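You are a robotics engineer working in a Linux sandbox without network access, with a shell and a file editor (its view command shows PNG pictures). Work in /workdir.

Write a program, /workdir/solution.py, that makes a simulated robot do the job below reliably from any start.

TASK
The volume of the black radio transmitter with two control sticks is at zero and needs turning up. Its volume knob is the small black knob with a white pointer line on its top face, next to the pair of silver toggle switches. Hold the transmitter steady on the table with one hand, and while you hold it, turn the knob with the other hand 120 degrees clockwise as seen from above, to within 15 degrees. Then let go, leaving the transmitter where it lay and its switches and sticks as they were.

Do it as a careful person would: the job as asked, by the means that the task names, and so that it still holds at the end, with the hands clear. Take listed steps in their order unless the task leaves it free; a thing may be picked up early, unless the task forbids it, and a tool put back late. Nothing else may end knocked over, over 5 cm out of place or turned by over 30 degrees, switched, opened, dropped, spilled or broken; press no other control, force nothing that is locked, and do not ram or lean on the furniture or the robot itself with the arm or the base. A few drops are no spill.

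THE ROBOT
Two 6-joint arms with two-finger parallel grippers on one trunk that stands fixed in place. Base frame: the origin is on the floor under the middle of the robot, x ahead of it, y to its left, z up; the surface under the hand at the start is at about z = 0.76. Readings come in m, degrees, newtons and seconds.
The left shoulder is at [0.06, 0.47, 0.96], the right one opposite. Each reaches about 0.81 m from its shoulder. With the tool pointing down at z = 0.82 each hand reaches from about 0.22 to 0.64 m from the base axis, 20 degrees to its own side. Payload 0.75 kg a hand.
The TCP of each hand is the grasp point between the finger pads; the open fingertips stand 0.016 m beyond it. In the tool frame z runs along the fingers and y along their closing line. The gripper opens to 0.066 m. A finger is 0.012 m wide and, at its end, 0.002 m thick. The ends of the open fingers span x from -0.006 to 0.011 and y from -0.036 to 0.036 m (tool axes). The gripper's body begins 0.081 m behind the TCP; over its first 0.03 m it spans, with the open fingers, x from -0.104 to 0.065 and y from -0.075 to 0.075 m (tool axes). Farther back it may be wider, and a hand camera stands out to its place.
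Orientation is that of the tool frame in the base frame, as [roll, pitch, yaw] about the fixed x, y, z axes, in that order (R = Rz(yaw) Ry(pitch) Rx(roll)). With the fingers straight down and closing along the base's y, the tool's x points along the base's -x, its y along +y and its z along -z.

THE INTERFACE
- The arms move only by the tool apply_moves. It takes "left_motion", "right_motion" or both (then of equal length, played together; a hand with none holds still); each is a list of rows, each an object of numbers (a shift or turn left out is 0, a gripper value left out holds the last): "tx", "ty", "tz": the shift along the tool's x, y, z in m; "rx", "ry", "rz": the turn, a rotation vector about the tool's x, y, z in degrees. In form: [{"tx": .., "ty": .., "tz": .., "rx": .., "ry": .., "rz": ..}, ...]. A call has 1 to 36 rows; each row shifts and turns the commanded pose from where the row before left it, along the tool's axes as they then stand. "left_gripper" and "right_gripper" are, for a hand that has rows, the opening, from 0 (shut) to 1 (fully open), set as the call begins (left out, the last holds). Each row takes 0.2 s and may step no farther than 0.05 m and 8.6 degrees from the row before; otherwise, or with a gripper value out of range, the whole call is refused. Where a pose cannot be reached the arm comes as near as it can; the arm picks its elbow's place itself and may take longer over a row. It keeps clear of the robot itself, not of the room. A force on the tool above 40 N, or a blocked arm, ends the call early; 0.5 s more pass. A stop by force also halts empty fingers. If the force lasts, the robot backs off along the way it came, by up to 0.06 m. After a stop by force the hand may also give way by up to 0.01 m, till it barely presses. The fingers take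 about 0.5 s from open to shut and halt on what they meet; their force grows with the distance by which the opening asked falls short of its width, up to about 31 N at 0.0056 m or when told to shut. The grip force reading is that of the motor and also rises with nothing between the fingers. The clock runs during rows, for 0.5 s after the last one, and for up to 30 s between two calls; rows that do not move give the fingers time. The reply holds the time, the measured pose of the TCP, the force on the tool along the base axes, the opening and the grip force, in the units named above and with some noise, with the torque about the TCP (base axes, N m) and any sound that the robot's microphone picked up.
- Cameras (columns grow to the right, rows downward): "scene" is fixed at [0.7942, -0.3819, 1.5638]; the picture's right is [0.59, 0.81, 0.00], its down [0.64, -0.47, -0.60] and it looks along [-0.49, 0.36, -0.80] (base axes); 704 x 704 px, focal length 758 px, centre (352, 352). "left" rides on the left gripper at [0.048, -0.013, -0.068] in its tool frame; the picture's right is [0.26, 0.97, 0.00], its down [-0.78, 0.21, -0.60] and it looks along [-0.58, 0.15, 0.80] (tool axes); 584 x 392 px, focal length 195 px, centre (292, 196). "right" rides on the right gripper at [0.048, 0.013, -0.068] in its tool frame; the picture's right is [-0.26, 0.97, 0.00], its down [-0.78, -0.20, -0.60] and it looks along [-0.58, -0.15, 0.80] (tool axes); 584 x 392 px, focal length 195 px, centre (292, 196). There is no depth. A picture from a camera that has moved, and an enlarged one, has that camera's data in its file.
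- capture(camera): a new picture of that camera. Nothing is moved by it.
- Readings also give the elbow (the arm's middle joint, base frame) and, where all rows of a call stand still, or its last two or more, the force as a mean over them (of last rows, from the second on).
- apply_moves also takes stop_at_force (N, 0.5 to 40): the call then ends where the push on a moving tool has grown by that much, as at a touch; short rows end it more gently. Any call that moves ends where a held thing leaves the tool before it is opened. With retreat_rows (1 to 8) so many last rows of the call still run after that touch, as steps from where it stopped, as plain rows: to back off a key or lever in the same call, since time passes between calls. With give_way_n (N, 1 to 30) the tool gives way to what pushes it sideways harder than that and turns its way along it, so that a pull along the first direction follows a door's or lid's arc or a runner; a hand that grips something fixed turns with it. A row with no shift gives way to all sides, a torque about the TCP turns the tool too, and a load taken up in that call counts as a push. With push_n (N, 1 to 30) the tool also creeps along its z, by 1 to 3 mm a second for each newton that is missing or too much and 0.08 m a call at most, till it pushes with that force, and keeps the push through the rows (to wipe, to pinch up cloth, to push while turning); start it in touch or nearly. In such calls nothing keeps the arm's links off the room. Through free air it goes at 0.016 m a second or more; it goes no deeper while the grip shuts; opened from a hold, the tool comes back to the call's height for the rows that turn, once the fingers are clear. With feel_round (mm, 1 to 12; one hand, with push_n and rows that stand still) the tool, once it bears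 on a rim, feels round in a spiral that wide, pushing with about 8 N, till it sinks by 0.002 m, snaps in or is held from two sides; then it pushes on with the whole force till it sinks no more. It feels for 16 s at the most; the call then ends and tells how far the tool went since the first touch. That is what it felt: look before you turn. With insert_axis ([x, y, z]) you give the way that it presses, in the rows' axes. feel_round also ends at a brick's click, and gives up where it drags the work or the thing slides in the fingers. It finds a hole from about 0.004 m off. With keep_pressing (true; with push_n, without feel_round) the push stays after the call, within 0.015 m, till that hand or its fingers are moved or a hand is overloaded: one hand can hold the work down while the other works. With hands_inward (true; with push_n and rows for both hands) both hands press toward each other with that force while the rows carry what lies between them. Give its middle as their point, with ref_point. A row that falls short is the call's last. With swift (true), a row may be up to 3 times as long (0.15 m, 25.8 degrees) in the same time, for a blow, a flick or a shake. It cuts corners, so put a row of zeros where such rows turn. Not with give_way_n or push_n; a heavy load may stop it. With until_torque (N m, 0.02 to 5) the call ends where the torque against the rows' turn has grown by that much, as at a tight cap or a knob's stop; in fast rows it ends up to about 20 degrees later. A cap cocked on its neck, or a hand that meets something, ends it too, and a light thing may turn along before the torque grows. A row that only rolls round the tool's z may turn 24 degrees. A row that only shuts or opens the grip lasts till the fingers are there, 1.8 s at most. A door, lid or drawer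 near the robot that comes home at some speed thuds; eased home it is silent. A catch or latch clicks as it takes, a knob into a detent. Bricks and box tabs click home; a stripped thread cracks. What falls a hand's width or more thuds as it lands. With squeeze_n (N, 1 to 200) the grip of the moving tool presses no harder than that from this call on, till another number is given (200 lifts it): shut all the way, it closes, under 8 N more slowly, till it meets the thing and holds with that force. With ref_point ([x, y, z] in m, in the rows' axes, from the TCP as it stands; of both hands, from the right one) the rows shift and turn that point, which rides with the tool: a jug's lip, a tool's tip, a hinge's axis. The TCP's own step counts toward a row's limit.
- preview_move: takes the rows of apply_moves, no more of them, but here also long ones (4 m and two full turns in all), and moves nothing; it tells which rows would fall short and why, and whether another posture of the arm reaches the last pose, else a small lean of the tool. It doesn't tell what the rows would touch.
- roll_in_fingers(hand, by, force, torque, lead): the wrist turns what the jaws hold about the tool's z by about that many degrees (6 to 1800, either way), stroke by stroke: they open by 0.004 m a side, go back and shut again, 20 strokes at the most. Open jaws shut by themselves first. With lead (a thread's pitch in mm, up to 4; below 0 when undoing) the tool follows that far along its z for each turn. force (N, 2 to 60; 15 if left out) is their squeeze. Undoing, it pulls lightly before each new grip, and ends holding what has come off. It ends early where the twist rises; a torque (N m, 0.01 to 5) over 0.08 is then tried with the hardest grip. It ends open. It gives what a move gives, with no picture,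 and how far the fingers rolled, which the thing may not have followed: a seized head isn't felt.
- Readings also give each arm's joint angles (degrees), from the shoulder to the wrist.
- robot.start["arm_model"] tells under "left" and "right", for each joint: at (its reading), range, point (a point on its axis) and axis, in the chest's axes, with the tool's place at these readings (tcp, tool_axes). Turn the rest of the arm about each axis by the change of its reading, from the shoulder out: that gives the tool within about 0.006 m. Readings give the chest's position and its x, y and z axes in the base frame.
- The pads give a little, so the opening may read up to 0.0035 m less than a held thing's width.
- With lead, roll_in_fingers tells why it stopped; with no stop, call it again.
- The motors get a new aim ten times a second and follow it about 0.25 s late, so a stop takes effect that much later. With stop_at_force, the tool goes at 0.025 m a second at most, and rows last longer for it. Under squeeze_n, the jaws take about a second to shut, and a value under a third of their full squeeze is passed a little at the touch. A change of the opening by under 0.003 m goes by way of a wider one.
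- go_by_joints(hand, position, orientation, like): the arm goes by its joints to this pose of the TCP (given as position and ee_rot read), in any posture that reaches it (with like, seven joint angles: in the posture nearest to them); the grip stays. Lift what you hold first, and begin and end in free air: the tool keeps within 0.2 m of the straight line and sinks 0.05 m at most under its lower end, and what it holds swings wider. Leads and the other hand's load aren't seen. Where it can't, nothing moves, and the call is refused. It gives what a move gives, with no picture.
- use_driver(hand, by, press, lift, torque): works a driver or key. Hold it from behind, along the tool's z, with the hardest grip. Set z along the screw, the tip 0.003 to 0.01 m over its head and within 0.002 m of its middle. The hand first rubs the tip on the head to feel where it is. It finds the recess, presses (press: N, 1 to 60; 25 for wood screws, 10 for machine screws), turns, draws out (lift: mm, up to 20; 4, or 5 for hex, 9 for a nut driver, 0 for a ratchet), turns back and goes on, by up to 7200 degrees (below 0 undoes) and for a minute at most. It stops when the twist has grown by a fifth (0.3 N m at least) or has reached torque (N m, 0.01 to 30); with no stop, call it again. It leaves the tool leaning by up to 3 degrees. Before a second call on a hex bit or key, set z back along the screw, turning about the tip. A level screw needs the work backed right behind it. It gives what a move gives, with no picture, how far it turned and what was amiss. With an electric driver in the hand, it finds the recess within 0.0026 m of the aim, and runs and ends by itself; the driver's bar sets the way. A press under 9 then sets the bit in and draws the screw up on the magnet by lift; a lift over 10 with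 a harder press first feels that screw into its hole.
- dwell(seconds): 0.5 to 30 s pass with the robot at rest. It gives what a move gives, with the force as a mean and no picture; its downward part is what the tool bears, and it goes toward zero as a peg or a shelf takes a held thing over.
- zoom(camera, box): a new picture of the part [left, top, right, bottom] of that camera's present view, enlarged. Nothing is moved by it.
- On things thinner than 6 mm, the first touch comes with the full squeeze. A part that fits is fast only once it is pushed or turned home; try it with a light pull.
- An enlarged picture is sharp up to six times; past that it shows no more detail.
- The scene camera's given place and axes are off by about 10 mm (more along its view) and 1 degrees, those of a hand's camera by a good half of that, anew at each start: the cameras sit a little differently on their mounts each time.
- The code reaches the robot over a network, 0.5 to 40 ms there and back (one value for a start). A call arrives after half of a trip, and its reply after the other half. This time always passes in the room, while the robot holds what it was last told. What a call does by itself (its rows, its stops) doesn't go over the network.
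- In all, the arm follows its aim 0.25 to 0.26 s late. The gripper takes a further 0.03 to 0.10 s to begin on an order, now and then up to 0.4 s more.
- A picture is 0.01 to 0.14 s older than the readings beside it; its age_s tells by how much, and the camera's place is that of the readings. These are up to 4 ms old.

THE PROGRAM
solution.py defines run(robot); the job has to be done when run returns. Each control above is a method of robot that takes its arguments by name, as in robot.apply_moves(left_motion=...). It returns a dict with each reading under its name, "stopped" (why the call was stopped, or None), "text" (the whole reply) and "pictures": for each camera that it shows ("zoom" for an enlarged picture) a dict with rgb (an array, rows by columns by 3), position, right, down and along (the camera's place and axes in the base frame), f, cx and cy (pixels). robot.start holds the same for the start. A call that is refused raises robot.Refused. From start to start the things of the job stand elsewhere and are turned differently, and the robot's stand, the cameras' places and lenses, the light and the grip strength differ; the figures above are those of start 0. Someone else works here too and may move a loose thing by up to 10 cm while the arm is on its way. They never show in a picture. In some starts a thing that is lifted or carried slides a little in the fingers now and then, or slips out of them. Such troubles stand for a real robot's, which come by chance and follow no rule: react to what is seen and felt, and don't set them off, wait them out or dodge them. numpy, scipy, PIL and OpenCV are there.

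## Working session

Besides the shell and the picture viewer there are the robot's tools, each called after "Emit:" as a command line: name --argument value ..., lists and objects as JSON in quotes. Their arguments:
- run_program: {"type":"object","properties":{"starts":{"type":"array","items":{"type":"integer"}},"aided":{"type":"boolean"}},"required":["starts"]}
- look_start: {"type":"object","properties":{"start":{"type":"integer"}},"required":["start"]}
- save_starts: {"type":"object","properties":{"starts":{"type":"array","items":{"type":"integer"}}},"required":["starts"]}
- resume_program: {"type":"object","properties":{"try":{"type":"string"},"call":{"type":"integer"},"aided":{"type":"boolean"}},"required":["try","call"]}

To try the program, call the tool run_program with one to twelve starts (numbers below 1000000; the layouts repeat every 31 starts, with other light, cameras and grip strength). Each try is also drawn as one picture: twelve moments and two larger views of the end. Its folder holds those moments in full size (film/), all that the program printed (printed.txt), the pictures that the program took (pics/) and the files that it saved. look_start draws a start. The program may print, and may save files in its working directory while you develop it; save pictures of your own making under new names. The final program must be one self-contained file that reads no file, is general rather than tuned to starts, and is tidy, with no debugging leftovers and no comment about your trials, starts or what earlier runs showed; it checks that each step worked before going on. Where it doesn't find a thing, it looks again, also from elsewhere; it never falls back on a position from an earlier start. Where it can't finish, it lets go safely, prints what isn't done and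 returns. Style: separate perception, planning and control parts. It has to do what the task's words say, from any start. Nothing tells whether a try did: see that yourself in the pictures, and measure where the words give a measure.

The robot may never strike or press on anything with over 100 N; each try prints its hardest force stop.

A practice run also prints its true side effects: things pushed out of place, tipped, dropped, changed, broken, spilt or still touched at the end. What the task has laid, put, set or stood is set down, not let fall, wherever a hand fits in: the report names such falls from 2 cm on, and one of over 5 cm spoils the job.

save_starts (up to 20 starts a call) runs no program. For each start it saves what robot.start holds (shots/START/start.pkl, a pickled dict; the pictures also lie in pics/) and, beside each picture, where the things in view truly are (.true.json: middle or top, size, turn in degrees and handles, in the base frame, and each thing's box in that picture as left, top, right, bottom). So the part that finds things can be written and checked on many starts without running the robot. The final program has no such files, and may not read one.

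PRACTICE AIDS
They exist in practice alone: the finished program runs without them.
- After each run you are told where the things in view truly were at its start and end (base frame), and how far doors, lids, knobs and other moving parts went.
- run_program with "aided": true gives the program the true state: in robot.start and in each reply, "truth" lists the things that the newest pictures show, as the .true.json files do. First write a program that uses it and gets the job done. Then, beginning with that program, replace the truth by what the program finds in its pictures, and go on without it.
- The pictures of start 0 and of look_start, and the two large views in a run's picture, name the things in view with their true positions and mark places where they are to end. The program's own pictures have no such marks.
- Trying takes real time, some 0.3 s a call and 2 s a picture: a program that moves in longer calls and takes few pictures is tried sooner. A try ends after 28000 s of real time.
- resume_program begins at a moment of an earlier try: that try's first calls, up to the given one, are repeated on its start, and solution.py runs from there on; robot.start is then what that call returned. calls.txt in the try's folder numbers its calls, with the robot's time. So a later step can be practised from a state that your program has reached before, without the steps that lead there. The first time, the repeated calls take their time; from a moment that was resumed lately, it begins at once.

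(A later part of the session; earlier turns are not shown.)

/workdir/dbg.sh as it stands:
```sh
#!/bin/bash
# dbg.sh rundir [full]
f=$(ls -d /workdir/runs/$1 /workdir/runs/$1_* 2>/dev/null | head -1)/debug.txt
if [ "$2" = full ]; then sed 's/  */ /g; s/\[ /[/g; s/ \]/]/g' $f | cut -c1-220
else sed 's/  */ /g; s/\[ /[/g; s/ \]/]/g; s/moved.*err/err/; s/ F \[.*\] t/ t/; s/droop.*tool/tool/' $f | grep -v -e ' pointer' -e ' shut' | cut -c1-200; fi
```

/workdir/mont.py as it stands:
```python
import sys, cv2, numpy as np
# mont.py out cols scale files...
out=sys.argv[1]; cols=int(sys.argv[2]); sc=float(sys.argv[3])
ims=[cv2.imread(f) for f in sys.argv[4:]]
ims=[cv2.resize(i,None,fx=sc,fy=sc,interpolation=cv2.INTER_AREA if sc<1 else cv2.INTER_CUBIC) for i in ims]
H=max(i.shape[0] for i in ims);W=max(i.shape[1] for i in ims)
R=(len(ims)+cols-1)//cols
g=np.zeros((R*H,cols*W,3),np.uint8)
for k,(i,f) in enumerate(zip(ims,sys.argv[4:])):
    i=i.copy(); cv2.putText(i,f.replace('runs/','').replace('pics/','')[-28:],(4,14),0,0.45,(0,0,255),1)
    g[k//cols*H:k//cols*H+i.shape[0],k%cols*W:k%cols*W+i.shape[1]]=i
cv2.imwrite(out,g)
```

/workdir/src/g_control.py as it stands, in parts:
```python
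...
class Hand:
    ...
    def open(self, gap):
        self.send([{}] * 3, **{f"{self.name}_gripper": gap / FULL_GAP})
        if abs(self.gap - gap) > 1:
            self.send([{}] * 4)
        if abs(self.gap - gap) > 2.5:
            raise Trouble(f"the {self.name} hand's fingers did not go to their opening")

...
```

Emit:
run_program --starts '[33,35,36,38,39,41,42]'

```text
start 33: the program ran to its end; ended at 121 s after 76 calls; force stops 0; side effects: none; picture: runs/027_start33/film.png
truly, at the start (base frame, m): radio transmitter middle [0.396, 0.054, 0.786], turned 115.0 degrees; transmitter volume knob middle [0.346, -0.019, 0.815], turned to 0.0 degrees (shut 0.0, open 240.0); transmitter arm switch middle [0.345, -0.035, 0.82], turned to -22.0 degrees (shut -22.0, open 22.0); transmitter mode switch middle [0.362, -0.034, 0.82], turned to -22.0 degrees (shut -22.0, open 22.0); pitch stick middle [0.348, 0.098, 0.83], turned to 0.0 degrees (shut 0.0, open 25.0); throttle stick middle [0.407, -0.006, 0.828], turned to -25.0 degrees (shut -25.0, open 25.0); yaw gimbal middle [0.398, -0.01, 0.811], turned to 0.0 degrees (shut 0.0, open 25.0); transmitter backlight switch middle [0.308, 0.077, 0.82], turned to -22.0 degrees (shut -22.0, open 22.0); roll gimbal middle [0.348, 0.098, 0.811], turned to -0.0 degrees (shut 0.0, open 25.0); transmitter power button middle [0.409, 0.081, 0.816], slid to -0.0 (shut 0.0, open 0.001); transmitter bind button middle [0.415, 0.069, 0.816], slid to -0.0 (shut 0.0, open 0.001); transmitter beeper button middle [0.421, 0.056, 0.816], slid to -0.0 (shut 0.0, open 0.001); transmitter calibrate button middle [0.427, 0.044, 0.816], slid to -0.0 (shut 0.0, open 0.001); blue battery plug middle [0.538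, -0.334, 0.764], turned -6.0 degrees; blue flight battery middle [0.575, -0.39, 0.777], turned -96.0 degrees
truly, at the end (base frame, m): radio transmitter middle [0.396, 0.054, 0.786], turned 115.0 degrees; transmitter volume knob middle [0.344, -0.018, 0.815], turned to 119.4 degrees (shut 0.0, open 240.0); transmitter mode switch middle [0.361, -0.033, 0.82], turned to -22.0 degrees (shut -22.0, open 22.0); transmitter arm switch middle [0.343, -0.034, 0.82], turned to -22.0 degrees (shut -22.0, open 22.0); pitch stick middle [0.348, 0.098, 0.83], turned to -0.0 degrees (shut 0.0, open 25.0); roll gimbal middle [0.348, 0.098, 0.811], turned to 0.0 degrees (shut 0.0, open 25.0); throttle stick middle [0.405, -0.006, 0.828], turned to -25.0 degrees (shut -25.0, open 25.0); yaw gimbal middle [0.397, -0.01, 0.811], turned to 0.0 degrees (shut 0.0, open 25.0); transmitter power button middle [0.409, 0.081, 0.816], slid to -0.0 (shut 0.0, open 0.001); transmitter backlight switch middle [0.307, 0.078, 0.82], turned to -22.0 degrees (shut -22.0, open 22.0); transmitter bind button middle [0.415, 0.068, 0.816], slid to -0.0 (shut 0.0, open 0.001); transmitter beeper button middle [0.42, 0.056, 0.816], slid to -0.0 (shut 0.0, open 0.001); transmitter calibrate button middle [0.426, 0.043, 0.816], slid to -0.0 (shut 0.0, open 0.001); blue battery minus lead middle [0.538, -0.433, 0.764]; blue battery plus lead middle [0.535, -0.439, 0.764]; front right motor middle [0.737, 0.477, 0.97], turned to -0.0 degrees (shut 0.0, open 360.0)
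truly, parts that move: transmitter volume knob turns from 0 (shut) to 240 (open) degrees: 0 at the start, 0 to 119.4 on the way, 119.4 at the end; transmitter arm switch turns from -22 (shut) to 22 (open) degrees: -22 at the start, -22 to -22 on the way, -22 at the end; transmitter mode switch turns from -22 (shut) to 22 (open) degrees: -22 at the start, -22 to -22 on the way, -22 at the end; pitch stick turns from 0 (shut) to 25 (open) degrees: 0 at the start, 0 to 0 on the way, -0 at the end; throttle stick turns from -25 (shut) to 25 (open) degrees: -25 at the start, -25 to -25 on the way, -25 at the end; yaw gimbal turns from 0 (shut) to 25 (open) degrees: 0 at the start, 0 to 0 on the way, 0 at the end; transmitter backlight switch turns from -22 (shut) to 22 (open) degrees: -22 at the start, -22 to -22 on the way, -22 at the end; roll gimbal turns from 0 (shut) to 25 (open) degrees: -0 at the start, -0 to -0 on the way, 0 at the end
nudge {'n': 2, 'd': array([ 0., 30.,  0.]), 'late': False, 'yaw': 1}
Done: the knob is turned 118 degrees clockwise and the hands are clear.

start 35: the program ran to its end; ended at 195 s after 99 calls; force stops 0; side effects: none; picture: runs/027_start35/film.png
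truly, at the start (base frame, m): radio transmitter middle [0.482, 0.009, 0.786], turned 60.0 degrees; transmitter volume knob middle [0.393, 0.008, 0.815], turned to 0.0 degrees (shut 0.0, open 240.0); transmitter backlight switch middle [0.449, 0.094, 0.82], turned to -22.0 degrees (shut -22.0, open 22.0); pitch stick middle [0.489, 0.073, 0.83], turned to 0.0 degrees (shut 0.0, open 25.0); roll gimbal middle [0.489, 0.073, 0.811], turned to -0.0 degrees (shut 0.0, open 25.0); transmitter arm switch middle [0.379, 0.0, 0.82], turned to -22.0 degrees (shut -22.0, open 22.0); transmitter mode switch middle [0.39, -0.014, 0.82], turned to -22.0 degrees (shut -22.0, open 22.0); throttle stick middle [0.439, -0.034, 0.828], turned to -25.0 degrees (shut -25.0, open 25.0); yaw gimbal middle [0.431, -0.03, 0.811], turned to 0.0 degrees (shut 0.0, open 25.0); transmitter power button middle [0.511, 0.014, 0.816], slid to -0.0 (shut 0.0, open 0.001); transmitter bind button middle [0.504, 0.002, 0.816], slid to -0.0 (shut 0.0, open 0.001); transmitter beeper button middle [0.498, -0.01, 0.816], slid to -0.0 (shut 0.0, open 0.001); transmitter calibrate button middle [0.491, -0.022, 0.816], slid to -0.0 (shut 0.0, open 0.001)
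truly, at the end (base frame, m): radio transmitter middle [0.482, 0.009, 0.786], turned 60.0 degrees; transmitter volume knob middle [0.393, 0.008, 0.815], turned to 0.0 degrees (shut 0.0, open 240.0); transmitter backlight switch middle [0.449, 0.094, 0.82], turned to -22.0 degrees (shut -22.0, open 22.0); pitch stick middle [0.489, 0.073, 0.83], turned to 0.0 degrees (shut 0.0, open 25.0); roll gimbal middle [0.489, 0.073, 0.811], turned to -0.0 degrees (shut 0.0, open 25.0); throttle stick middle [0.439, -0.034, 0.828], turned to -25.0 degrees (shut -25.0, open 25.0); yaw gimbal middle [0.431, -0.03, 0.811], turned to 0.0 degrees (shut 0.0, open 25.0); transmitter mode switch middle [0.39, -0.014, 0.82], turned to -22.0 degrees (shut -22.0, open 22.0); transmitter calibrate button middle [0.491, -0.022, 0.816], slid to -0.0 (shut 0.0, open 0.001); transmitter power button middle [0.511, 0.014, 0.816], slid to -0.0 (shut 0.0, open 0.001); transmitter beeper button middle [0.498, -0.01, 0.816], slid to -0.0 (shut 0.0, open 0.001); transmitter arm switch middle [0.379, 0.0, 0.82], turned to -22.0 degrees (shut -22.0, open 22.0); transmitter bind button middle [0.504, 0.002, 0.816], slid to -0.0 (shut 0.0, open 0.001); blue battery plug middle [0.588, -0.384, 0.764], turned -6.0 degrees; blue flight battery middle [0.625, -0.44, 0.777], turned -96.0 degrees; blue battery minus lead middle [0.588, -0.483, 0.764]
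truly, parts that move: transmitter volume knob turns from 0 (shut) to 240 (open) degrees: 0 at the start, 0 to 0 on the way, 0 at the end; transmitter backlight switch turns from -22 (shut) to 22 (open) degrees: -22 at the start, -22 to -22 on the way, -22 at the end; pitch stick turns from 0 (shut) to 25 (open) degrees: 0 at the start, 0 to 0 on the way, 0 at the end; roll gimbal turns from 0 (shut) to 25 (open) degrees: -0 at the start, -0 to -0 on the way, -0 at the end; transmitter arm switch turns from -22 (shut) to 22 (open) degrees: -22 at the start, -22 to -22 on the way, -22 at the end; transmitter mode switch turns from -22 (shut) to 22 (open) degrees: -22 at the start, -22 to -22 on the way, -22 at the end; throttle stick turns from -25 (shut) to 25 (open) degrees: -25 at the start, -25 to -25 on the way, -25 at the end; yaw gimbal turns from 0 (shut) to 25 (open) degrees: 0 at the start, 0 to 0 on the way, 0 at the end
Breaking off: the left hand's camera does not find the transmitter.
nudge {'n': 2, 'd': array([-36., -59.,   0.]), 'late': True, 'yaw': 7}
Breaking off: the right hand's camera does not see the transmitter where it was.
Breaking off: the right hand cannot reach far enough.
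Breaking off: the right hand cannot reach far enough.
Breaking off: the right hand cannot reach far enough.
Not done: the knob is turned about 0 of 120 degrees.

start 36: the program ran to its end; ended at 146 s after 89 calls; force stops 0; side effects: none; picture: runs/027_start36/film.png
truly, at the start (base frame, m): radio transmitter middle [0.408, -0.039, 0.786], turned 28.0 degrees; transmitter volume knob middle [0.333, 0.008, 0.815], turned to 0.0 degrees (shut 0.0, open 240.0); transmitter arm switch middle [0.317, 0.008, 0.82], turned to -22.0 degrees (shut -22.0, open 22.0); transmitter backlight switch middle [0.426, 0.051, 0.82], turned to -22.0 degrees (shut -22.0, open 22.0); throttle stick middle [0.349, -0.052, 0.828], turned to -25.0 degrees (shut -25.0, open 25.0); transmitter mode switch middle [0.319, -0.009, 0.82], turned to -22.0 degrees (shut -22.0, open 22.0); pitch stick middle [0.449, 0.012, 0.83], turned to 0.0 degrees (shut 0.0, open 25.0); transmitter calibrate button middle [0.399, -0.07, 0.816], slid to -0.0 (shut 0.0, open 0.001); yaw gimbal middle [0.345, -0.044, 0.811], turned to 0.0 degrees (shut 0.0, open 25.0); transmitter beeper button middle [0.412, -0.063, 0.816], slid to -0.0 (shut 0.0, open 0.001); roll gimbal middle [0.449, 0.012, 0.811], turned to -0.0 degrees (shut 0.0, open 25.0); transmitter bind button middle [0.424, -0.057, 0.816], slid to -0.0 (shut 0.0, open 0.001); transmitter power button middle [0.436, -0.05, 0.816], slid to -0.0 (shut 0.0, open 0.001)
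truly, at the end (base frame, m): radio transmitter middle [0.408, -0.038, 0.786], turned 28.0 degrees; transmitter volume knob middle [0.333, 0.009, 0.815], turned to 119.3 degrees (shut 0.0, open 240.0); transmitter backlight switch middle [0.426, 0.052, 0.82], turned to -22.0 degrees (shut -22.0, open 22.0); transmitter arm switch middle [0.317, 0.009, 0.82], turned to -22.0 degrees (shut -22.0, open 22.0); pitch stick middle [0.449, 0.013, 0.83], turned to -0.0 degrees (shut 0.0, open 25.0); transmitter mode switch middle [0.319, -0.009, 0.82], turned to -22.0 degrees (shut -22.0, open 22.0); roll gimbal middle [0.449, 0.013, 0.811], turned to -0.0 degrees (shut 0.0, open 25.0); transmitter calibrate button middle [0.4, -0.069, 0.816], slid to -0.0 (shut 0.0, open 0.001); throttle stick middle [0.349, -0.051, 0.828], turned to -25.0 degrees (shut -25.0, open 25.0); transmitter beeper button middle [0.412, -0.062, 0.816], slid to -0.0 (shut 0.0, open 0.001); transmitter bind button middle [0.424, -0.056, 0.816], slid to -0.0 (shut 0.0, open 0.001); yaw gimbal middle [0.345, -0.043, 0.811], turned to -0.0 degrees (shut 0.0, open 25.0); transmitter power button middle [0.436, -0.049, 0.816], slid to -0.0 (shut 0.0, open 0.001); blue battery plug middle [0.588, -0.484, 0.764], turned -6.0 degrees
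truly, parts that move: transmitter volume knob turns from 0 (shut) to 240 (open) degrees: 0 at the start, 0 to 119.3 on the way, 119.3 at the end; transmitter arm switch turns from -22 (shut) to 22 (open) degrees: -22 at the start, -22 to -22 on the way, -22 at the end; transmitter backlight switch turns from -22 (shut) to 22 (open) degrees: -22 at the start, -22 to -22 on the way, -22 at the end; throttle stick turns from -25 (shut) to 25 (open) degrees: -25 at the start, -25 to -25 on the way, -25 at the end; transmitter mode switch turns from -22 (shut) to 22 (open) degrees: -22 at the start, -22 to -22 on the way, -22 at the end; pitch stick turns from 0 (shut) to 25 (open) degrees: 0 at the start, 0 to 0 on the way, -0 at the end; transmitter calibrate button slides from 0 (shut) to 1 (open) mm: -0 at the start, -0 to -0 on the way, -0 at the end; yaw gimbal turns from 0 (shut) to 25 (open) degrees: 0 at the start, 0 to 0 on the way, -0 at the end
nudge {'n': 2, 'd': array([43., 55.,  0.]), 'late': False, 'yaw': -9}
Breaking off: the right hand's camera does not see the transmitter where it was.
Done: the knob is turned 118 degrees clockwise and the hands are clear.

start 38: the program ran to its end; ended at 147 s after 91 calls; force stops 0; side effects: none; picture: runs/027_start38/film.png
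truly, at the start (base frame, m): radio transmitter middle [0.446, 0.009, 0.786], turned 158.0 degrees; transmitter volume knob middle [0.459, -0.078, 0.815], turned to 0.0 degrees (shut 0.0, open 240.0); transmitter arm switch middle [0.469, -0.091, 0.82], turned to -22.0 degrees (shut -22.0, open 22.0); transmitter mode switch middle [0.481, -0.078, 0.82], turned to -22.0 degrees (shut -22.0, open 22.0); transmitter backlight switch middle [0.366, -0.034, 0.82], turned to -22.0 degrees (shut -22.0, open 22.0); pitch stick middle [0.381, 0.008, 0.83], turned to 0.0 degrees (shut 0.0, open 25.0); throttle stick middle [0.494, -0.027, 0.828], turned to -25.0 degrees (shut -25.0, open 25.0); yaw gimbal middle [0.491, -0.036, 0.811], turned to 0.0 degrees (shut 0.0, open 25.0); roll gimbal middle [0.381, 0.008, 0.811], turned to -0.0 degrees (shut 0.0, open 25.0); transmitter power button middle [0.437, 0.038, 0.816], slid to -0.0 (shut 0.0, open 0.001); transmitter bind button middle [0.45, 0.033, 0.816], slid to -0.0 (shut 0.0, open 0.001); transmitter beeper button middle [0.463, 0.028, 0.816], slid to -0.0 (shut 0.0, open 0.001); transmitter calibrate button middle [0.476, 0.023, 0.816], slid to -0.0 (shut 0.0, open 0.001); blue flight battery middle [0.575, -0.49, 0.777], turned -96.0 degrees; blue battery minus lead middle [0.538, -0.533, 0.764]; green battery plug middle [0.635, -0.452, 0.764], turned 2.0 degrees
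truly, at the end (base frame, m): radio transmitter middle [0.447, 0.009, 0.786], turned 158.0 degrees; transmitter volume knob middle [0.459, -0.079, 0.815], turned to 118.3 degrees (shut 0.0, open 240.0); transmitter arm switch middle [0.47, -0.091, 0.82], turned to -22.0 degrees (shut -22.0, open 22.0); transmitter mode switch middle [0.482, -0.079, 0.82], turned to -22.0 degrees (shut -22.0, open 22.0); transmitter backlight switch middle [0.367, -0.034, 0.82], turned to -22.0 degrees (shut -22.0, open 22.0); transmitter power button middle [0.439, 0.038, 0.816], slid to -0.0 (shut 0.0, open 0.001); throttle stick middle [0.495, -0.028, 0.828], turned to -25.0 degrees (shut -25.0, open 25.0); transmitter bind button middle [0.451, 0.032, 0.816], slid to -0.0 (shut 0.0, open 0.001); yaw gimbal middle [0.492, -0.037, 0.811], turned to 0.0 degrees (shut 0.0, open 25.0); transmitter beeper button middle [0.464, 0.027, 0.816], slid to -0.0 (shut 0.0, open 0.001); pitch stick middle [0.382, 0.008, 0.83], turned to -0.0 degrees (shut 0.0, open 25.0); transmitter calibrate button middle [0.477, 0.022, 0.816], slid to -0.0 (shut 0.0, open 0.001); roll gimbal middle [0.382, 0.008, 0.811], turned to 0.0 degrees (shut 0.0, open 25.0); front right motor middle [0.737, 0.377, 0.97], turned to -0.0 degrees (shut 0.0, open 360.0); blue battery plug middle [0.538, -0.434, 0.764], turned -6.0 degrees; blue flight battery middle [0.575, -0.49, 0.777], turned -96.0 degrees
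truly, parts that move: transmitter volume knob turns from 0 (shut) to 240 (open) degrees: 0 at the start, 0 to 118.3 on the way, 118.3 at the end; transmitter arm switch turns from -22 (shut) to 22 (open) degrees: -22 at the start, -22 to -22 on the way, -22 at the end; transmitter mode switch turns from -22 (shut) to 22 (open) degrees: -22 at the start, -22 to -22 on the way, -22 at the end; transmitter backlight switch turns from -22 (shut) to 22 (open) degrees: -22 at the start, -22 to -22 on the way, -22 at the end; pitch stick turns from 0 (shut) to 25 (open) degrees: 0 at the start, 0 to 0 on the way, -0 at the end; throttle stick turns from -25 (shut) to 25 (open) degrees: -25 at the start, -25 to -25 on the way, -25 at the end; yaw gimbal turns from 0 (shut) to 25 (open) degrees: 0 at the start, 0 to 0 on the way, 0 at the end; roll gimbal turns from 0 (shut) to 25 (open) degrees: -0 at the start, -0 to -0 on the way, 0 at the end
nudge {'n': 2, 'd': array([67., 60.,  0.]), 'late': True, 'yaw': 3}
Breaking off: the left hand's camera does not see the transmitter where it was.
Done: the knob is turned 119 degrees clockwise and the hands are clear.

start 39: the program ran to its end; ended at 150 s after 89 calls; force stops 0; side effects: none; picture: runs/027_start39/film.png
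truly, at the start (base frame, m): radio transmitter middle [0.477, 0.058, 0.786], turned 58.0 degrees; transmitter volume knob middle [0.389, 0.061, 0.815], turned to 0.0 degrees (shut 0.0, open 240.0); transmitter backlight switch middle [0.448, 0.144, 0.82], turned to -22.0 degrees (shut -22.0, open 22.0); transmitter mode switch middle [0.385, 0.038, 0.82], turned to -22.0 degrees (shut -22.0, open 22.0); transmitter arm switch middle [0.375, 0.052, 0.82], turned to -22.0 degrees (shut -22.0, open 22.0); throttle stick middle [0.433, 0.017, 0.828], turned to -25.0 degrees (shut -25.0, open 25.0); pitch stick middle [0.487, 0.122, 0.83], turned to 0.0 degrees (shut 0.0, open 25.0); yaw gimbal middle [0.425, 0.021, 0.811], turned to 0.0 degrees (shut 0.0, open 25.0); roll gimbal middle [0.487, 0.122, 0.811], turned to -0.0 degrees (shut 0.0, open 25.0); transmitter calibrate button middle [0.485, 0.027, 0.816], slid to -0.0 (shut 0.0, open 0.001); transmitter beeper button middle [0.492, 0.038, 0.816], slid to -0.0 (shut 0.0, open 0.001); transmitter bind button middle [0.5, 0.05, 0.816], slid to -0.0 (shut 0.0, open 0.001); transmitter power button middle [0.507, 0.062, 0.816], slid to -0.0 (shut 0.0, open 0.001); front right motor middle [0.737, 0.427, 0.97], turned to -0.0 degrees (shut 0.0, open 360.0)
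truly, at the end (base frame, m): radio transmitter middle [0.478, 0.058, 0.786], turned 58.0 degrees; transmitter volume knob middle [0.389, 0.061, 0.815], turned to 120.0 degrees (shut 0.0, open 240.0); transmitter backlight switch middle [0.448, 0.144, 0.82], turned to -22.0 degrees (shut -22.0, open 22.0); pitch stick middle [0.487, 0.123, 0.83], turned to -0.0 degrees (shut 0.0, open 25.0); roll gimbal middle [0.487, 0.123, 0.811], turned to -0.0 degrees (shut 0.0, open 25.0); throttle stick middle [0.433, 0.017, 0.828], turned to -25.0 degrees (shut -25.0, open 25.0); transmitter arm switch middle [0.375, 0.052, 0.82], turned to -22.0 degrees (shut -22.0, open 22.0); yaw gimbal middle [0.425, 0.022, 0.811], turned to -0.0 degrees (shut 0.0, open 25.0); transmitter power button middle [0.507, 0.062, 0.816], slid to -0.0 (shut 0.0, open 0.001); transmitter mode switch middle [0.385, 0.038, 0.82], turned to -22.0 degrees (shut -22.0, open 22.0); transmitter calibrate button middle [0.486, 0.027, 0.816], slid to -0.0 (shut 0.0, open 0.001); transmitter bind button middle [0.5, 0.05, 0.816], slid to -0.0 (shut 0.0, open 0.001); transmitter beeper button middle [0.493, 0.039, 0.816], slid to -0.0 (shut 0.0, open 0.001); blue battery plug middle [0.538, -0.384, 0.764], turned -6.0 degrees; blue flight battery middle [0.575, -0.44, 0.777], turned -96.0 degrees; green battery plug middle [0.635, -0.402, 0.764], turned 2.0 degrees
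truly, parts that move: transmitter volume knob turns from 0 (shut) to 240 (open) degrees: 0 at the start, 0 to 120 on the way, 120 at the end; transmitter backlight switch turns from -22 (shut) to 22 (open) degrees: -22 at the start, -22 to -22 on the way, -22 at the end; transmitter mode switch turns from -22 (shut) to 22 (open) degrees: -22 at the start, -22 to -22 on the way, -22 at the end; transmitter arm switch turns from -22 (shut) to 22 (open) degrees: -22 at the start, -22 to -22 on the way, -22 at the end; throttle stick turns from -25 (shut) to 25 (open) degrees: -25 at the start, -25 to -25 on the way, -25 at the end; pitch stick turns from 0 (shut) to 25 (open) degrees: 0 at the start, 0 to 0 on the way, -0 at the end; yaw gimbal turns from 0 (shut) to 25 (open) degrees: 0 at the start, 0 to 0 on the way, -0 at the end; roll gimbal turns from 0 (shut) to 25 (open) degrees: -0 at the start, -0 to -0 on the way, -0 at the end
nudge {'n': 2, 'd': array([17., 23.,  0.]), 'late': True, 'yaw': 9}
Breaking off: the right hand cannot reach far enough.
Done: the knob is turned 120 degrees clockwise and the hands are clear.

start 41: the program ran to its end; ended at 146 s after 94 calls; force stops 0; side effects: none; picture: runs/027_start41/film.png
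truly, at the start (base frame, m): radio transmitter middle [0.525, 0.024, 0.786], turned 123.0 degrees; transmitter volume knob middle [0.484, -0.055, 0.815], turned to 0.0 degrees (shut 0.0, open 240.0); transmitter backlight switch middle [0.434, 0.035, 0.82], turned to -22.0 degrees (shut -22.0, open 22.0); pitch stick middle [0.471, 0.061, 0.83], turned to 0.0 degrees (shut 0.0, open 25.0); roll gimbal middle [0.471, 0.061, 0.811], turned to -0.0 degrees (shut 0.0, open 25.0); transmitter power button middle [0.534, 0.053, 0.816], slid to -0.0 (shut 0.0, open 0.001); transmitter bind button middle [0.541, 0.041, 0.816], slid to -0.0 (shut 0.0, open 0.001); transmitter beeper button middle [0.549, 0.03, 0.816], slid to -0.0 (shut 0.0, open 0.001); transmitter arm switch middle [0.486, -0.071, 0.82], turned to -22.0 degrees (shut -22.0, open 22.0); transmitter calibrate button middle [0.557, 0.018, 0.816], slid to -0.0 (shut 0.0, open 0.001); transmitter mode switch middle [0.503, -0.068, 0.82], turned to -22.0 degrees (shut -22.0, open 22.0); throttle stick middle [0.543, -0.034, 0.828], turned to -25.0 degrees (shut -25.0, open 25.0); yaw gimbal middle [0.535, -0.039, 0.811], turned to 0.0 degrees (shut 0.0, open 25.0)
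truly, at the end (base frame, m): radio transmitter middle [0.524, 0.025, 0.786], turned 123.0 degrees; transmitter volume knob middle [0.484, -0.054, 0.815], turned to 121.8 degrees (shut 0.0, open 240.0); transmitter arm switch middle [0.486, -0.07, 0.82], turned to -22.0 degrees (shut -22.0, open 22.0); transmitter mode switch middle [0.503, -0.067, 0.82], turned to -22.0 degrees (shut -22.0, open 22.0); pitch stick middle [0.47, 0.061, 0.83], turned to -0.0 degrees (shut 0.0, open 25.0); roll gimbal middle [0.47, 0.061, 0.811], turned to 0.0 degrees (shut 0.0, open 25.0); throttle stick middle [0.543, -0.033, 0.828], turned to -25.0 degrees (shut -25.0, open 25.0); blue battery plug middle [0.538, -0.334, 0.764], turned -6.0 degrees; transmitter power button middle [0.533, 0.053, 0.816], slid to -0.0 (shut 0.0, open 0.001); yaw gimbal middle [0.535, -0.038, 0.811], turned to 0.0 degrees (shut 0.0, open 25.0); transmitter backlight switch middle [0.433, 0.035, 0.82], turned to -22.0 degrees (shut -22.0, open 22.0); transmitter bind button middle [0.541, 0.042, 0.816], slid to -0.0 (shut 0.0, open 0.001); blue flight battery middle [0.575, -0.39, 0.777], turned -96.0 degrees; transmitter beeper button middle [0.548, 0.03, 0.816], slid to -0.0 (shut 0.0, open 0.001); transmitter calibrate button middle [0.556, 0.019, 0.816], slid to -0.0 (shut 0.0, open 0.001); green battery plug middle [0.635, -0.352, 0.764], turned 2.0 degrees
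truly, parts that move: transmitter volume knob turns from 0 (shut) to 240 (open) degrees: 0 at the start, 0 to 121.8 on the way, 121.8 at the end; transmitter backlight switch turns from -22 (shut) to 22 (open) degrees: -22 at the start, -22 to -22 on the way, -22 at the end; pitch stick turns from 0 (shut) to 25 (open) degrees: 0 at the start, 0 to 0 on the way, -0 at the end; roll gimbal turns from 0 (shut) to 25 (open) degrees: -0 at the start, -0 to -0 on the way, 0 at the end; transmitter power button slides from 0 (shut) to 1 (open) mm: -0 at the start, -0 to -0 on the way, -0 at the end; transmitter bind button slides from 0 (shut) to 1 (open) mm: -0 at the start, -0 to -0 on the way, -0 at the end; transmitter beeper button slides from 0 (shut) to 1 (open) mm: -0 at the start, -0 to -0 on the way, -0 at the end; transmitter arm switch turns from -22 (shut) to 22 (open) degrees: -22 at the start, -22 to -22 on the way, -22 at the end
nudge {'n': 2, 'd': array([21., 30.,  0.]), 'late': True, 'yaw': 0}
Breaking off: the left hand's camera does not see the transmitter where it was.
Done: the knob is turned 122 degrees clockwise and the hands are clear.

start 42: the program ran to its end; ended at 140 s after 91 calls; force stops 0; side effects: none; picture: runs/027_start42/film.png
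truly, at the start (base frame, m): radio transmitter middle [0.445, -0.011, 0.786], turned 124.0 degrees; transmitter volume knob middle [0.406, -0.09, 0.815], turned to 0.0 degrees (shut 0.0, open 240.0); pitch stick middle [0.39, 0.025, 0.83], turned to 0.0 degrees (shut 0.0, open 25.0); transmitter backlight switch middle [0.354, -0.002, 0.82], turned to -22.0 degrees (shut -22.0, open 22.0); transmitter arm switch middle [0.408, -0.106, 0.82], turned to -22.0 degrees (shut -22.0, open 22.0); roll gimbal middle [0.39, 0.025, 0.811], turned to -0.0 degrees (shut 0.0, open 25.0); transmitter mode switch middle [0.425, -0.103, 0.82], turned to -22.0 degrees (shut -22.0, open 22.0); throttle stick middle [0.464, -0.068, 0.828], turned to -25.0 degrees (shut -25.0, open 25.0); transmitter power button middle [0.453, 0.018, 0.816], slid to -0.0 (shut 0.0, open 0.001); yaw gimbal middle [0.456, -0.073, 0.811], turned to 0.0 degrees (shut 0.0, open 25.0); transmitter bind button middle [0.461, 0.007, 0.816], slid to -0.0 (shut 0.0, open 0.001); transmitter beeper button middle [0.469, -0.005, 0.816], slid to -0.0 (shut 0.0, open 0.001); transmitter calibrate button middle [0.476, -0.016, 0.816], slid to -0.0 (shut 0.0, open 0.001)
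truly, at the end (base frame, m): radio transmitter middle [0.445, -0.011, 0.786], turned 124.0 degrees; transmitter volume knob middle [0.406, -0.09, 0.815], turned to 121.0 degrees (shut 0.0, open 240.0); transmitter arm switch middle [0.408, -0.106, 0.82], turned to -22.0 degrees (shut -22.0, open 22.0); transmitter mode switch middle [0.425, -0.103, 0.82], turned to -22.0 degrees (shut -22.0, open 22.0); pitch stick middle [0.39, 0.025, 0.83], turned to -0.0 degrees (shut 0.0, open 25.0); throttle stick middle [0.464, -0.068, 0.828], turned to -25.0 degrees (shut -25.0, open 25.0); yaw gimbal middle [0.456, -0.073, 0.811], turned to 0.0 degrees (shut 0.0, open 25.0); roll gimbal middle [0.39, 0.025, 0.811], turned to 0.0 degrees (shut 0.0, open 25.0); transmitter power button middle [0.453, 0.018, 0.816], slid to -0.0 (shut 0.0, open 0.001); transmitter backlight switch middle [0.354, -0.002, 0.82], turned to -22.0 degrees (shut -22.0, open 22.0); transmitter bind button middle [0.461, 0.007, 0.816], slid to -0.0 (shut 0.0, open 0.001); transmitter beeper button middle [0.469, -0.004, 0.816], slid to -0.0 (shut 0.0, open 0.001); transmitter calibrate button middle [0.477, -0.016, 0.816], slid to -0.0 (shut 0.0, open 0.001); blue battery plug middle [0.538, -0.434, 0.764], turned -6.0 degrees; front right motor middle [0.737, 0.377, 0.97], turned to -0.0 degrees (shut 0.0, open 360.0); blue flight battery middle [0.575, -0.49, 0.777], turned -96.0 degrees
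truly, parts that move: transmitter volume knob turns from 0 (shut) to 240 (open) degrees: 0 at the start, 0 to 121 on the way, 121 at the end; pitch stick turns from 0 (shut) to 25 (open) degrees: 0 at the start, 0 to 0 on the way, -0 at the end; transmitter backlight switch turns from -22 (shut) to 22 (open) degrees: -22 at the start, -22 to -22 on the way, -22 at the end; transmitter arm switch turns from -22 (shut) to 22 (open) degrees: -22 at the start, -22 to -22 on the way, -22 at the end; roll gimbal turns from 0 (shut) to 25 (open) degrees: -0 at the start, -0 to -0 on the way, 0 at the end; transmitter mode switch turns from -22 (shut) to 22 (open) degrees: -22 at the start, -22 to -22 on the way, -22 at the end; throttle stick turns from -25 (shut) to 25 (open) degrees: -25 at the start, -25 to -25 on the way, -25 at the end; transmitter power button slides from 0 (shut) to 1 (open) mm: -0 at the start, -0 to -0 on the way, -0 at the end
nudge {'n': 2, 'd': array([-46., -10.,   0.]), 'late': False, 'yaw': -7}
Breaking off: the left hand's camera does not see the transmitter where it was.
Done: the knob is turned 122 degrees clockwise and the hands are clear.
```

```bash
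cd /workdir && ./dbg.sh 027_start35 full | cut -c1-190 | head -70; ls runs/027_start35/*.jpg | head -30 | xargs -n1 basename | tr '\n' ' '; ./dbg.sh 027_start39 full | grep -B8 -A3 TROUBLE | cut -c1-200
```

```text
1 fingers 90 108 0.19
2 fingers 77 108 0.2
3 fit 471 504 0.6
4 fingers 108 108 0.16
5 fit 237 504 0.52
6 fit 72 465 0.62
7 fit 214 499 0.33
8 fit 37 410 0.78
9 fit 175 504 0.41
10 fit 51 504 0.74
11 fit 229 469 0.24
12 fit 13 504 0.8
13 TROUBLE the left hand's camera does not find the transmitter
14 fingers 106 108 0.14
15 fit 471 504 0.6
16 fit 293 504 0.36
17 fit 77 504 0.51
18 fit 214 499 0.35
19 fit 38 411 0.71
20 fit 194 504 0.43
21 fit 88 504 0.65
22 fit 425 469 0.17
23 left face [454.97 4.52 795.82] 54.9 change [-18.03 -47.48 -15.68] droop [-7.55 2.55 0.] tool [172.16 156.97 227.1]
24 fit 388 504 0.18
25 right face [473.05 9.38 810.58] 62.5 change [0.05 -6.62 -0.92] droop [-0.52 -0.33 0.] tool [-247.67 -76.51 209.78]
26 PLAN left lean 0.0 -17.000000000000004 [55.36 49.56 57.39 -0.05 73.04 -102.73] hold [-89.37 -67.41 -27.84] 29.999999999999993 29.0 [31.51 57.15 57.35 30.76 74.1 68.32]
27 right moved [6.99 41.14 -45.6 4.98 18.73 59.36] miss [-0.11 -0.19 0.01 -0.19 -0.1 -0.06] sag [1.5 0.45] fr [1.2 0.35] err [1.29 -1.13 1.42] F [-17.4, -9.5, -3.8] t 86.5
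28 fit 220 248 0.13
29 right face [476.38 5.16 811.29] 62.6 change [3.33 -4.22 0.72] droop [-1.78 -0.35 0.] tool [-114.23 -77.6 106.11]
30 NUDGE {'n': 2, 'd': array([-36., -59., 0.]), 'late': True, 'yaw': 7}
31 right moved [-4.31 6.93 1.36 -2.39 1.32 -20.98] miss [0.1 -0.09 0.02 -0.22 -0.16 -0.02] sag [1.46 0.45] fr [1.24 0.35] err [0.27 0.4 0.28] F [-13.4, -5.0, -2.2] t 91.5
32 fit 0 110 5.67
33 TROUBLE the right hand's camera does not see the transmitter where it was
34 right moved [0. 0. 0. 0. 0. 0.] miss [-0.02 -0.03 -0.23 0. -0.02 -0.] sag [1.44 0.46] fr [1.26 0.36] err [1.05 0.29 1.18] F [13.3, 5.9, 0.3] t 92.9
35 right moved [-2.15 3.53 -15.16 0.34 11.37 3.32] miss [0.07 -0.17 0.35 -0.03 -0.27 0.08] sag [1.44 0.46] fr [1.26 0.36] err [-0.31 0.63 -0.18] F [9.9, 3.8, 1.7] t 96.6
36 right moved [6.3 -10.18 13.66 2.29 -12.24 17.6] miss [0.01 -0.19 0.66 -0.09 -0.45 0.1] sag [1.44 0.46] fr [1.26 0.36] err [-0.42 -0.4 -1.68] F [7.7, 4.1, 0.5] t 98.5
37 right moved [-6.89 -40.76 44.93 -4.7 -18.19 -59.4] miss [-0.03 -0.31 -0.25 -0.2 0.06 0.1] sag [1.4 0.53] fr [1.22 0.29] err [0.7 -0.61 3.38] F [9.4, 3.2, 4.2] t 101.6
38 fit 472 504 0.6
39 fit 412 504 0.21
40 left face [455.86 5.24 796.14] 55.3 change [2.86 -11.76 -15.36] droop [-7.74 2.52 0.] tool [172.13 155.87 227.22]
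41 fit 385 504 0.18
42 right face [473.24 9.64 811.25] 62.5 change [-0.76 10.64 -0.25] droop [-0.59 -0.19 0.] tool [-248.16 -76.22 212.75]
43 PLAN left lean 0.0 -17.000000000000004 [55.33 49.63 57.18 -0.05 73.19 -102.36] hold [-89.37 -67.41 -27.84] 29.999999999999993 29.0 [31.49 57.6 56.34 30.6 74.78 68.28]
44 right moved [7.04 41.54 -45.86 5.04 18.97 58.98] miss [-0.1 -0.09 0.16 -0.02 -0.06 -0.08] sag [1.34 0.48] fr [1.16 0.34] err [0.36 -0.92 -0.] F [13.8, 6.6, 2.6] t 123.0
45 fit 223 250 0.13
46 right face [476.62 5.51 811.19] 62.5 change [3.38 -4.12 -0.06] droop [-1.72 -0.22 0.] tool [-115.22 -76.63 105.29]
47 TROUBLE the right hand cannot reach far enough
48 right moved [0. 0. 0. 0. 0. 0.] miss [-0.02 -0.02 0.12 0.08 -0.03 0.] sag [1.32 0.51] fr [1.18 0.37] err [-0.26 -0.03 -0.21] F [11.0, 5.4, 1.7] t 125.8
49 right moved [-2.43 3.26 -14.48 0.59 10.97 3.42] miss [0.08 0.18 -0.03 -0.07 -0.05 -0.02] sag [1.32 0.51] fr [1.18 0.37] err [-0.11 0.53 -1.73] F [15.7, 7.8, 3.9] t 129.5
50 right moved [2.37 -3.42 14.39 -0.6 -10.89 -3.4] miss [0.02 0.32 0.51 0. -0.3 -0.1] sag [1.32 0.51] fr [1.18 0.37] err [-0.99 -0.31 -5.58] F [12.3, 5.3, 0.0] t 131.0
51 right moved [-6.96 -41.77 45.19 -5.02 -18.61 -58.8] miss [0.03 -0.53 0.13 0.01 -0.26 -0.1] sag [1.39 0.58] fr [1.24 0.3] err [-0.29 0.03 3.27] F [7.5, 1.9, 4.3] t 134.2
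52 fit 472 504 0.6
53 fit 411 504 0.21
54 left face [455.92 5.3 795.87] 55.3 change [-0.08 -11.7 -15.63] droop [-7.81 2.51 0.] tool [172.16 156. 227.02]
55 fit 382 504 0.18
56 right face [472.7 9.6 811.15] 62.6 change [1.7 10.6 -0.35] droop [-0.56 -0.17 0.] tool [-248.81 -75.52 215.12]
57 PLAN left lean 0.0 -17.000000000000004 [55.34 49.59 57.28 -0.05 73.12 -102.39] hold [-89.37 -67.41 -27.84] 29.999999999999993 29.0 [31.51 57.53 56.51 30.63 74.66 68.28]
58 right moved [7.05 41.99 -45.95 5.04 19.02 59.13] miss [0.22 -0.07 0.1 -0.16 -0.1 0.27] sag [1.28 0.6] fr [1.13 0.27] err [-1.07 1.28 -0.08] F [-5.5, -3.9, -1.3] t 153.4
59 fit 234 257 0.12
60 right face [476.8 5.51 811.45] 62.5 change [4.1 -4.09 0.3] droop [-1.7 -0.36 0.] tool [-113.86 -74.06 104.76]
61 TROUBLE the right hand cannot reach far enough
62 right moved [0. 0. 0. 0. 0. 0.] miss [0.01 0.02 -0.08 -0. 0.02 0.] sag [1.27 0.62] fr [1.15 0.29] err [0.14 0.12 0.21] F [-3.8, -2.1, -1.6] t 155.8
63 right moved [-2.41 3.29 -14.56 0.6 11.02 3.42] miss [-0.07 -0.26 0.34 0. -0.17 -0.22] sag [1.27 0.62] fr [1.15 0.29] err [0.15 -0.53 0.85] F [-19.5, -9.2, -6.3] t 159.5
64 right moved [2.48 -3.04 14.31 -0.6 -10.85 -3.2] miss [-0.06 0.32 0.59 0.01 -0.42 -0.5] sag [1.27 0.62] fr [1.15 0.29] err [-0.42 -0.77 -5.98] F [7.3, 2.9, -2.2] t 161.2
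65 right moved [-7.22 -42.23 45.26 -4.9 -18.5 -58.9] miss [0.18 -0.56 -0.06 -0.08 -0.09 -0.] sag [1.33 0.69] fr [1.21 0.22] err [-0.74 0.81 4.36] F [9.1, 3.2, 4.4] t 164.3
66 fit 472 504 0.6
67 fit 408 504 0.21
68 left face [456.17 5.4 795.88] 55.3 change [0.17 -11.6 -15.62] droop [-7.79 2.44 0.] tool [172.03 156.13 226.97]
69 fit 391 504 0.17
70 right face [472.35 9.7 810.9] 62.5 change [1.35 10.7 -0.6] droop [-0.54 -0.19 0.] tool [-248.12 -75.17 216.39]
d001_fingers.jpg d002_fingers.jpg d003_fit.jpg d004_fingers.jpg d005_fit.jpg d006_fit.jpg d007_fit.jpg d008_fit.jpg d009_fit.jpg d010_fit.jpg d011_fit.jpg d012_fit.jpg d014_fingers.jpg d015_fit.jpg d016_fit.jpg d017_fit.jpg d018_fit.jpg d019_fit.jpg d020_fit.jpg d021_fit.jpg d022_fit.jpg d024_fit.jpg d028_fit.jpg d032_fit.jpg d038_fit.jpg d039_fit.jpg d041_fit.jpg d045_fit.jpg d052_fit.jpg d053_fit.jpg 6 fingers 108 108 0.15
7 fit 375 504 0.2
8 right face [480.24 58.51 808.62] 57.8 change [-2.76 2.51 -2.88] droop [0.22 0.68 0.] tool [-257.36 -84.74 206.4]
9 PLAN left lean 0.0 -17.000000000000004 [51.31 43.04 68.45 -0.05 68.5 -102.71] hold [-88.62 -57.04 -24.95] 31.47494888918549 31.0 [35. 61.12 47.8 33.45 70.19 66.43]
10 right moved [4.25 39.19 -44.61 8.77 12.56 49.47] miss [-0.13 0.11 -0.03 -0.26 0.1 0.03] sag [1.5 0.45] fr [1.2 0.35] err [0.95 -1.82 -1.42] F [4.2, 2.9, -0.4] t 32.1
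11 fit 291 340 0.12
12 right face [478.46 59.73 808.73] 57.6 change [-1.78 1.22 0.11] droop [0.25 0.78 0.] tool [-114.9 -91.08 114.66]
13 NUDGE {'n': 2, 'd': array([17., 23., 0.]), 'late': True, 'yaw': 9}
14 TROUBLE the right hand cannot reach far enough
15 right moved [0. 0. 0. 0. 0. 0.] miss [-0. 0.01 -0.08 -0.1 0.02 0.] sag [1.52 0.44] fr [1.18 0.34] err [0.34 -0.17 0.2] F [-9.2, -5.5, -4.4] t 34.9
16 right moved [-2.63 -0.24 -7.72 -0. 8.18 1.88] miss [0.04 -0.12 -0.53 -0.1 0.45 0.12] sag [1.52 0.44] fr [1.18 0.34] err [-0.26 -0.09 3.73] F [-24.9, -13.0, -8.0] t 38.6
17 right moved [2.59 0.37 8.36 0.2 -8.63 -2.] miss [0. -0.01 0.21 -0.2 -0.18 -0.1] sag [1.52 0.44] fr [1.18 0.34] err [0.24 -0.56 -1.32] F [-10.9, -6.7, -3.8] t 40.4
```

```bash
cd /workdir && cat > t_droop.py <<'E'
import sys,re,glob,numpy as np
for d in sorted(glob.glob('runs/02[67]_*')+glob.glob('runs/020_*')):
    out=d[5:]
    for name in('left','right'):
        rows=[]
        for l in open(d+'/debug.txt'):
            if f' {name} face' in l:
                v=[float(x) for x in re.findall(r'-?\d+\.?\d*',l)][1:]
                rows.append(v)
        if len(rows)<2: continue
        a,b=np.array(rows[0]),np.array(rows[1]); c=np.array(rows[-2] if len(rows)>5 else rows[-1])
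        f=lambda r:'(%4.1f %4.1f)'%(r[7],r[8])
        out+=f' | {name[0]} {f(a)} {f(b)} {f(c)} d {np.round(b[:4]-a[:4]).astype(int)} {np.round(c[:4]-a[:4]).astype(int)}'
    print(re.sub(' +',' ',out))
E
python t_droop.py
```

```text
020_start31 | l (-2.2 1.2) (-1.5 0.4) (-1.5 0.7) d [-10 -5 0 -1] [-11 -4 0 -1] | r (-1.9 -0.9) (-1.1 -1.8) (-1.2 -1.6) d [-1 -2 -3 0] [-2 -2 -3 0]
020_start32 | l (-1.2 -2.1) (-1.2 -2.2) (-1.1 -2.3) d [6 6 0 1] [19 18 0 3] | r (-0.1 0.1) (-0.3 -0.4) (-0.4 -0.3) d [-3 -1 1 0] [16 15 0 3]
020_start40 | l (-3.0 0.1) (-3.0 -0.1) (-3.0 -0.1) d [3 2 1 3] [10 -4 0 -2] | r (-0.7 -0.1) (-0.3 -0.8) (-0.3 -0.7) d [-5 -2 -4 1] [ 5 -7 -4 -1]
020_start77 | l ( 1.2 2.9) ( 2.6 2.6) ( 2.4 2.3) d [-8 -4 -3 0] [-7 -3 -3 0] | r ( 0.5 2.6) ( 0.1 2.2) ( 0.0 2.4) d [-4 2 1 0] [-5 1 0 0]
020_start88 | l (-3.4 2.6) (-0.6 3.1) (-0.4 2.8) d [ 14 -12 3 -2] [ 14 -14 4 -2] | r (-1.2 -1.0) (-1.2 -0.9) (-1.2 -0.8) d [ 4 0 2 -1] [4 1 2 0]
020_start89 | l (-1.2 -2.8) ( 0.7 -2.0) ( 0.5 -1.9) d [-5 -2 -3 0] [-5 -4 -2 0] | r ( 3.8 1.6) ( 2.8 3.5) ( 2.7 3.5) d [7 5 6 1] [5 7 7 4]
026_start108 | l ( 0.1 3.3) ( 2.6 2.8) ( 2.4 2.3) d [-14 -10 -2 -1] [-12 -10 -1 0] | r (-0.1 2.4) ( 0.6 1.5) ( 0.9 1.8) d [-2 -3 2 0] [-2 -5 -1 0]
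026_start119 | l (-3.2 3.0) (-0.3 3.3) (-0.1 2.9) d [ 15 -11 4 -1] [ 15 -14 5 -2] | r (-1.1 -1.3) (-1.2 -1.0) (-1.5 -0.1) d [3 1 1 0] [4 3 1 0]
026_start120 | l (-1.2 -2.8) ( 0.3 -2.8) (-0.0 -2.6) d [-5 -5 -2 0] [-6 -6 -1 0] | r ( 4.2 1.3) ( 3.7 4.6) ( 3.1 3.8) d [2 4 1 0] [4 3 3 2]
026_start49 | l (-2.8 3.1) (-2.9 3.1) (-2.8 3.1) d [12 -4 1 -1] [ 6 0 1 -5] | r (-0.4 0.8) (-0.3 0.4) (-0.4 0.4) d [ 0 0 -1 0] [ 0 -1 -1 0]
026_start51 | l (-4.3 0.6) (-3.1 3.9) (-3.3 3.3) d [18 -1 3 2] [20 -3 5 1] | r (-0.7 2.4) (-0.9 2.4) (-1.0 2.3) d [-6 4 0 1] [-7 0 1 3]
026_start52 | l ( 1.0 -3.0) (-0.8 -2.8) (-0.9 -2.9) d [-3 6 -4 -1] [-5 8 -3 0] | r ( 2.9 3.6) ( 2.3 4.2) ( 1.8 4.4) d [12 -4 0 0] [10 -5 1 0]
026_start53 | l ( 0.5 -1.4) (-0.9 -2.1) (-1.0 -2.2) d [ 9 5 -3 1] [10 6 -2 2] | r ( 0.9 1.2) ( 0.7 1.3) ( 0.9 1.2) d [11 -1 -1 0] [10 -3 0 0]
026_start55 | l ( 2.4 -2.6) ( 3.3 -1.9) ( 3.2 -2.1) d [-14 0 -1 0] [-15 2 -1 1] | r (-1.4 0.1) (-2.4 -0.3) (-2.4 -0.4) d [-4 0 -3 0] [-7 1 -2 2]
026_start61 | l (-1.4 -1.4) (-1.2 -0.1) (-1.3 -0.1) d [-6 3 1 1] [-7 1 1 0] | r ( 0.2 0.7) ( 0.1 0.6) (-0.6 0.7) d [ 0 0 -2 0] [-2 -1 -2 0]
026_start62 | l (-2.2 1.2) (-1.9 -0.1) (-1.5 0.0) d [-12 -7 -3 -1] [-14 -6 -4 -2] | r (-1.8 -0.8) (-1.0 -1.4) (-0.9 -1.1) d [-3 -2 -4 0] [-3 -4 -4 1]
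026_start63 | l (-1.7 -1.1) (-2.3 1.0) (-1.7 1.0) d [-3 -2 0 0] [ 0 1 0 -1] | r ( 0.3 -0.0) ( 1.1 -1.1) ( 0.8 -1.1) d [-8 -3 -5 0] [-10 -5 -5 1]
026_start71 | l (-3.0 -0.1) (-3.1 -0.1) (-3.0 -0.1) d [ 6 -5 0 -1] [-5 -5 1 -5] | r (-0.8 -0.2) (-0.7 -0.2) (-0.6 -0.2) d [-1 -1 -3 0] [ 0 -2 -3 -1]
027_start33 | l ( 4.3 0.3) ( 4.3 0.3) ( 4.6 0.2) d [-15 2 0 0] [-7 5 -1 -1] | r (-1.9 -0.9) (-0.8 -2.5) (-0.8 -2.5) d [ 5 -2 -2 0] [ 5 -2 -2 -1]
027_start35 | l (-7.5 2.5) (-7.7 2.5) (-7.8 2.4) d [1 1 0 0] [1 1 0 0] | r (-0.5 -0.3) (-1.8 -0.3) (-0.5 -0.2) d [ 3 -4 1 0] [-1 0 0 0]
027_start36 | l ( 0.6 -0.5) ( 0.7 -0.3) ( 0.8 -0.8) d [1 0 0 0] [-2 1 0 0] | r ( 2.1 -1.3) ( 2.1 -1.2) ( 2.4 -1.1) d [0 0 1 0] [-9 1 1 2]
027_start38 | l (-4.1 0.1) (-4.4 2.1) (-4.0 0.0) d [ 8 -2 4 0] [ 5 -2 1 -2] | r ( 4.2 1.9) ( 4.0 1.9) ( 2.6 4.0) d [0 0 0 0] [2 5 8 0]
027_start39 | l (-0.5 2.4) (-0.2 2.4) ( 1.7 1.8) d [1 0 0 0] [-4 -6 0 -1] | r ( 0.2 0.7) ( 0.2 0.8) ( 0.2 0.8) d [-2 1 0 0] [-3 1 0 0]
027_start41 | l (-1.9 -0.8) (-1.6 -0.7) (-1.5 -0.7) d [8 5 1 1] [7 6 1 0] | r ( 1.8 -1.2) ( 1.9 -1.2) ( 1.5 0.9) d [ 1 -1 -3 0] [-9 0 -3 0]
027_start42 | l (-2.8 0.9) (-2.7 0.9) (-2.2 1.6) d [0 0 0 0] [ 0 3 4 -3] | r ( 1.7 0.6) ( 1.7 0.7) ( 0.2 2.2) d [ 0 0 -1 0] [-7 5 3 1]
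```

```bash
cd /workdir && python mont.py m1.png 3 0.42 runs/027_start35/d005_fit.jpg runs/027_start35/d007_fit.jpg runs/027_start35/d009_fit.jpg runs/027_start35/d011_fit.jpg runs/027_start35/d016_fit.jpg runs/027_start35/d022_fit.jpg
```

```text
(no output)
```

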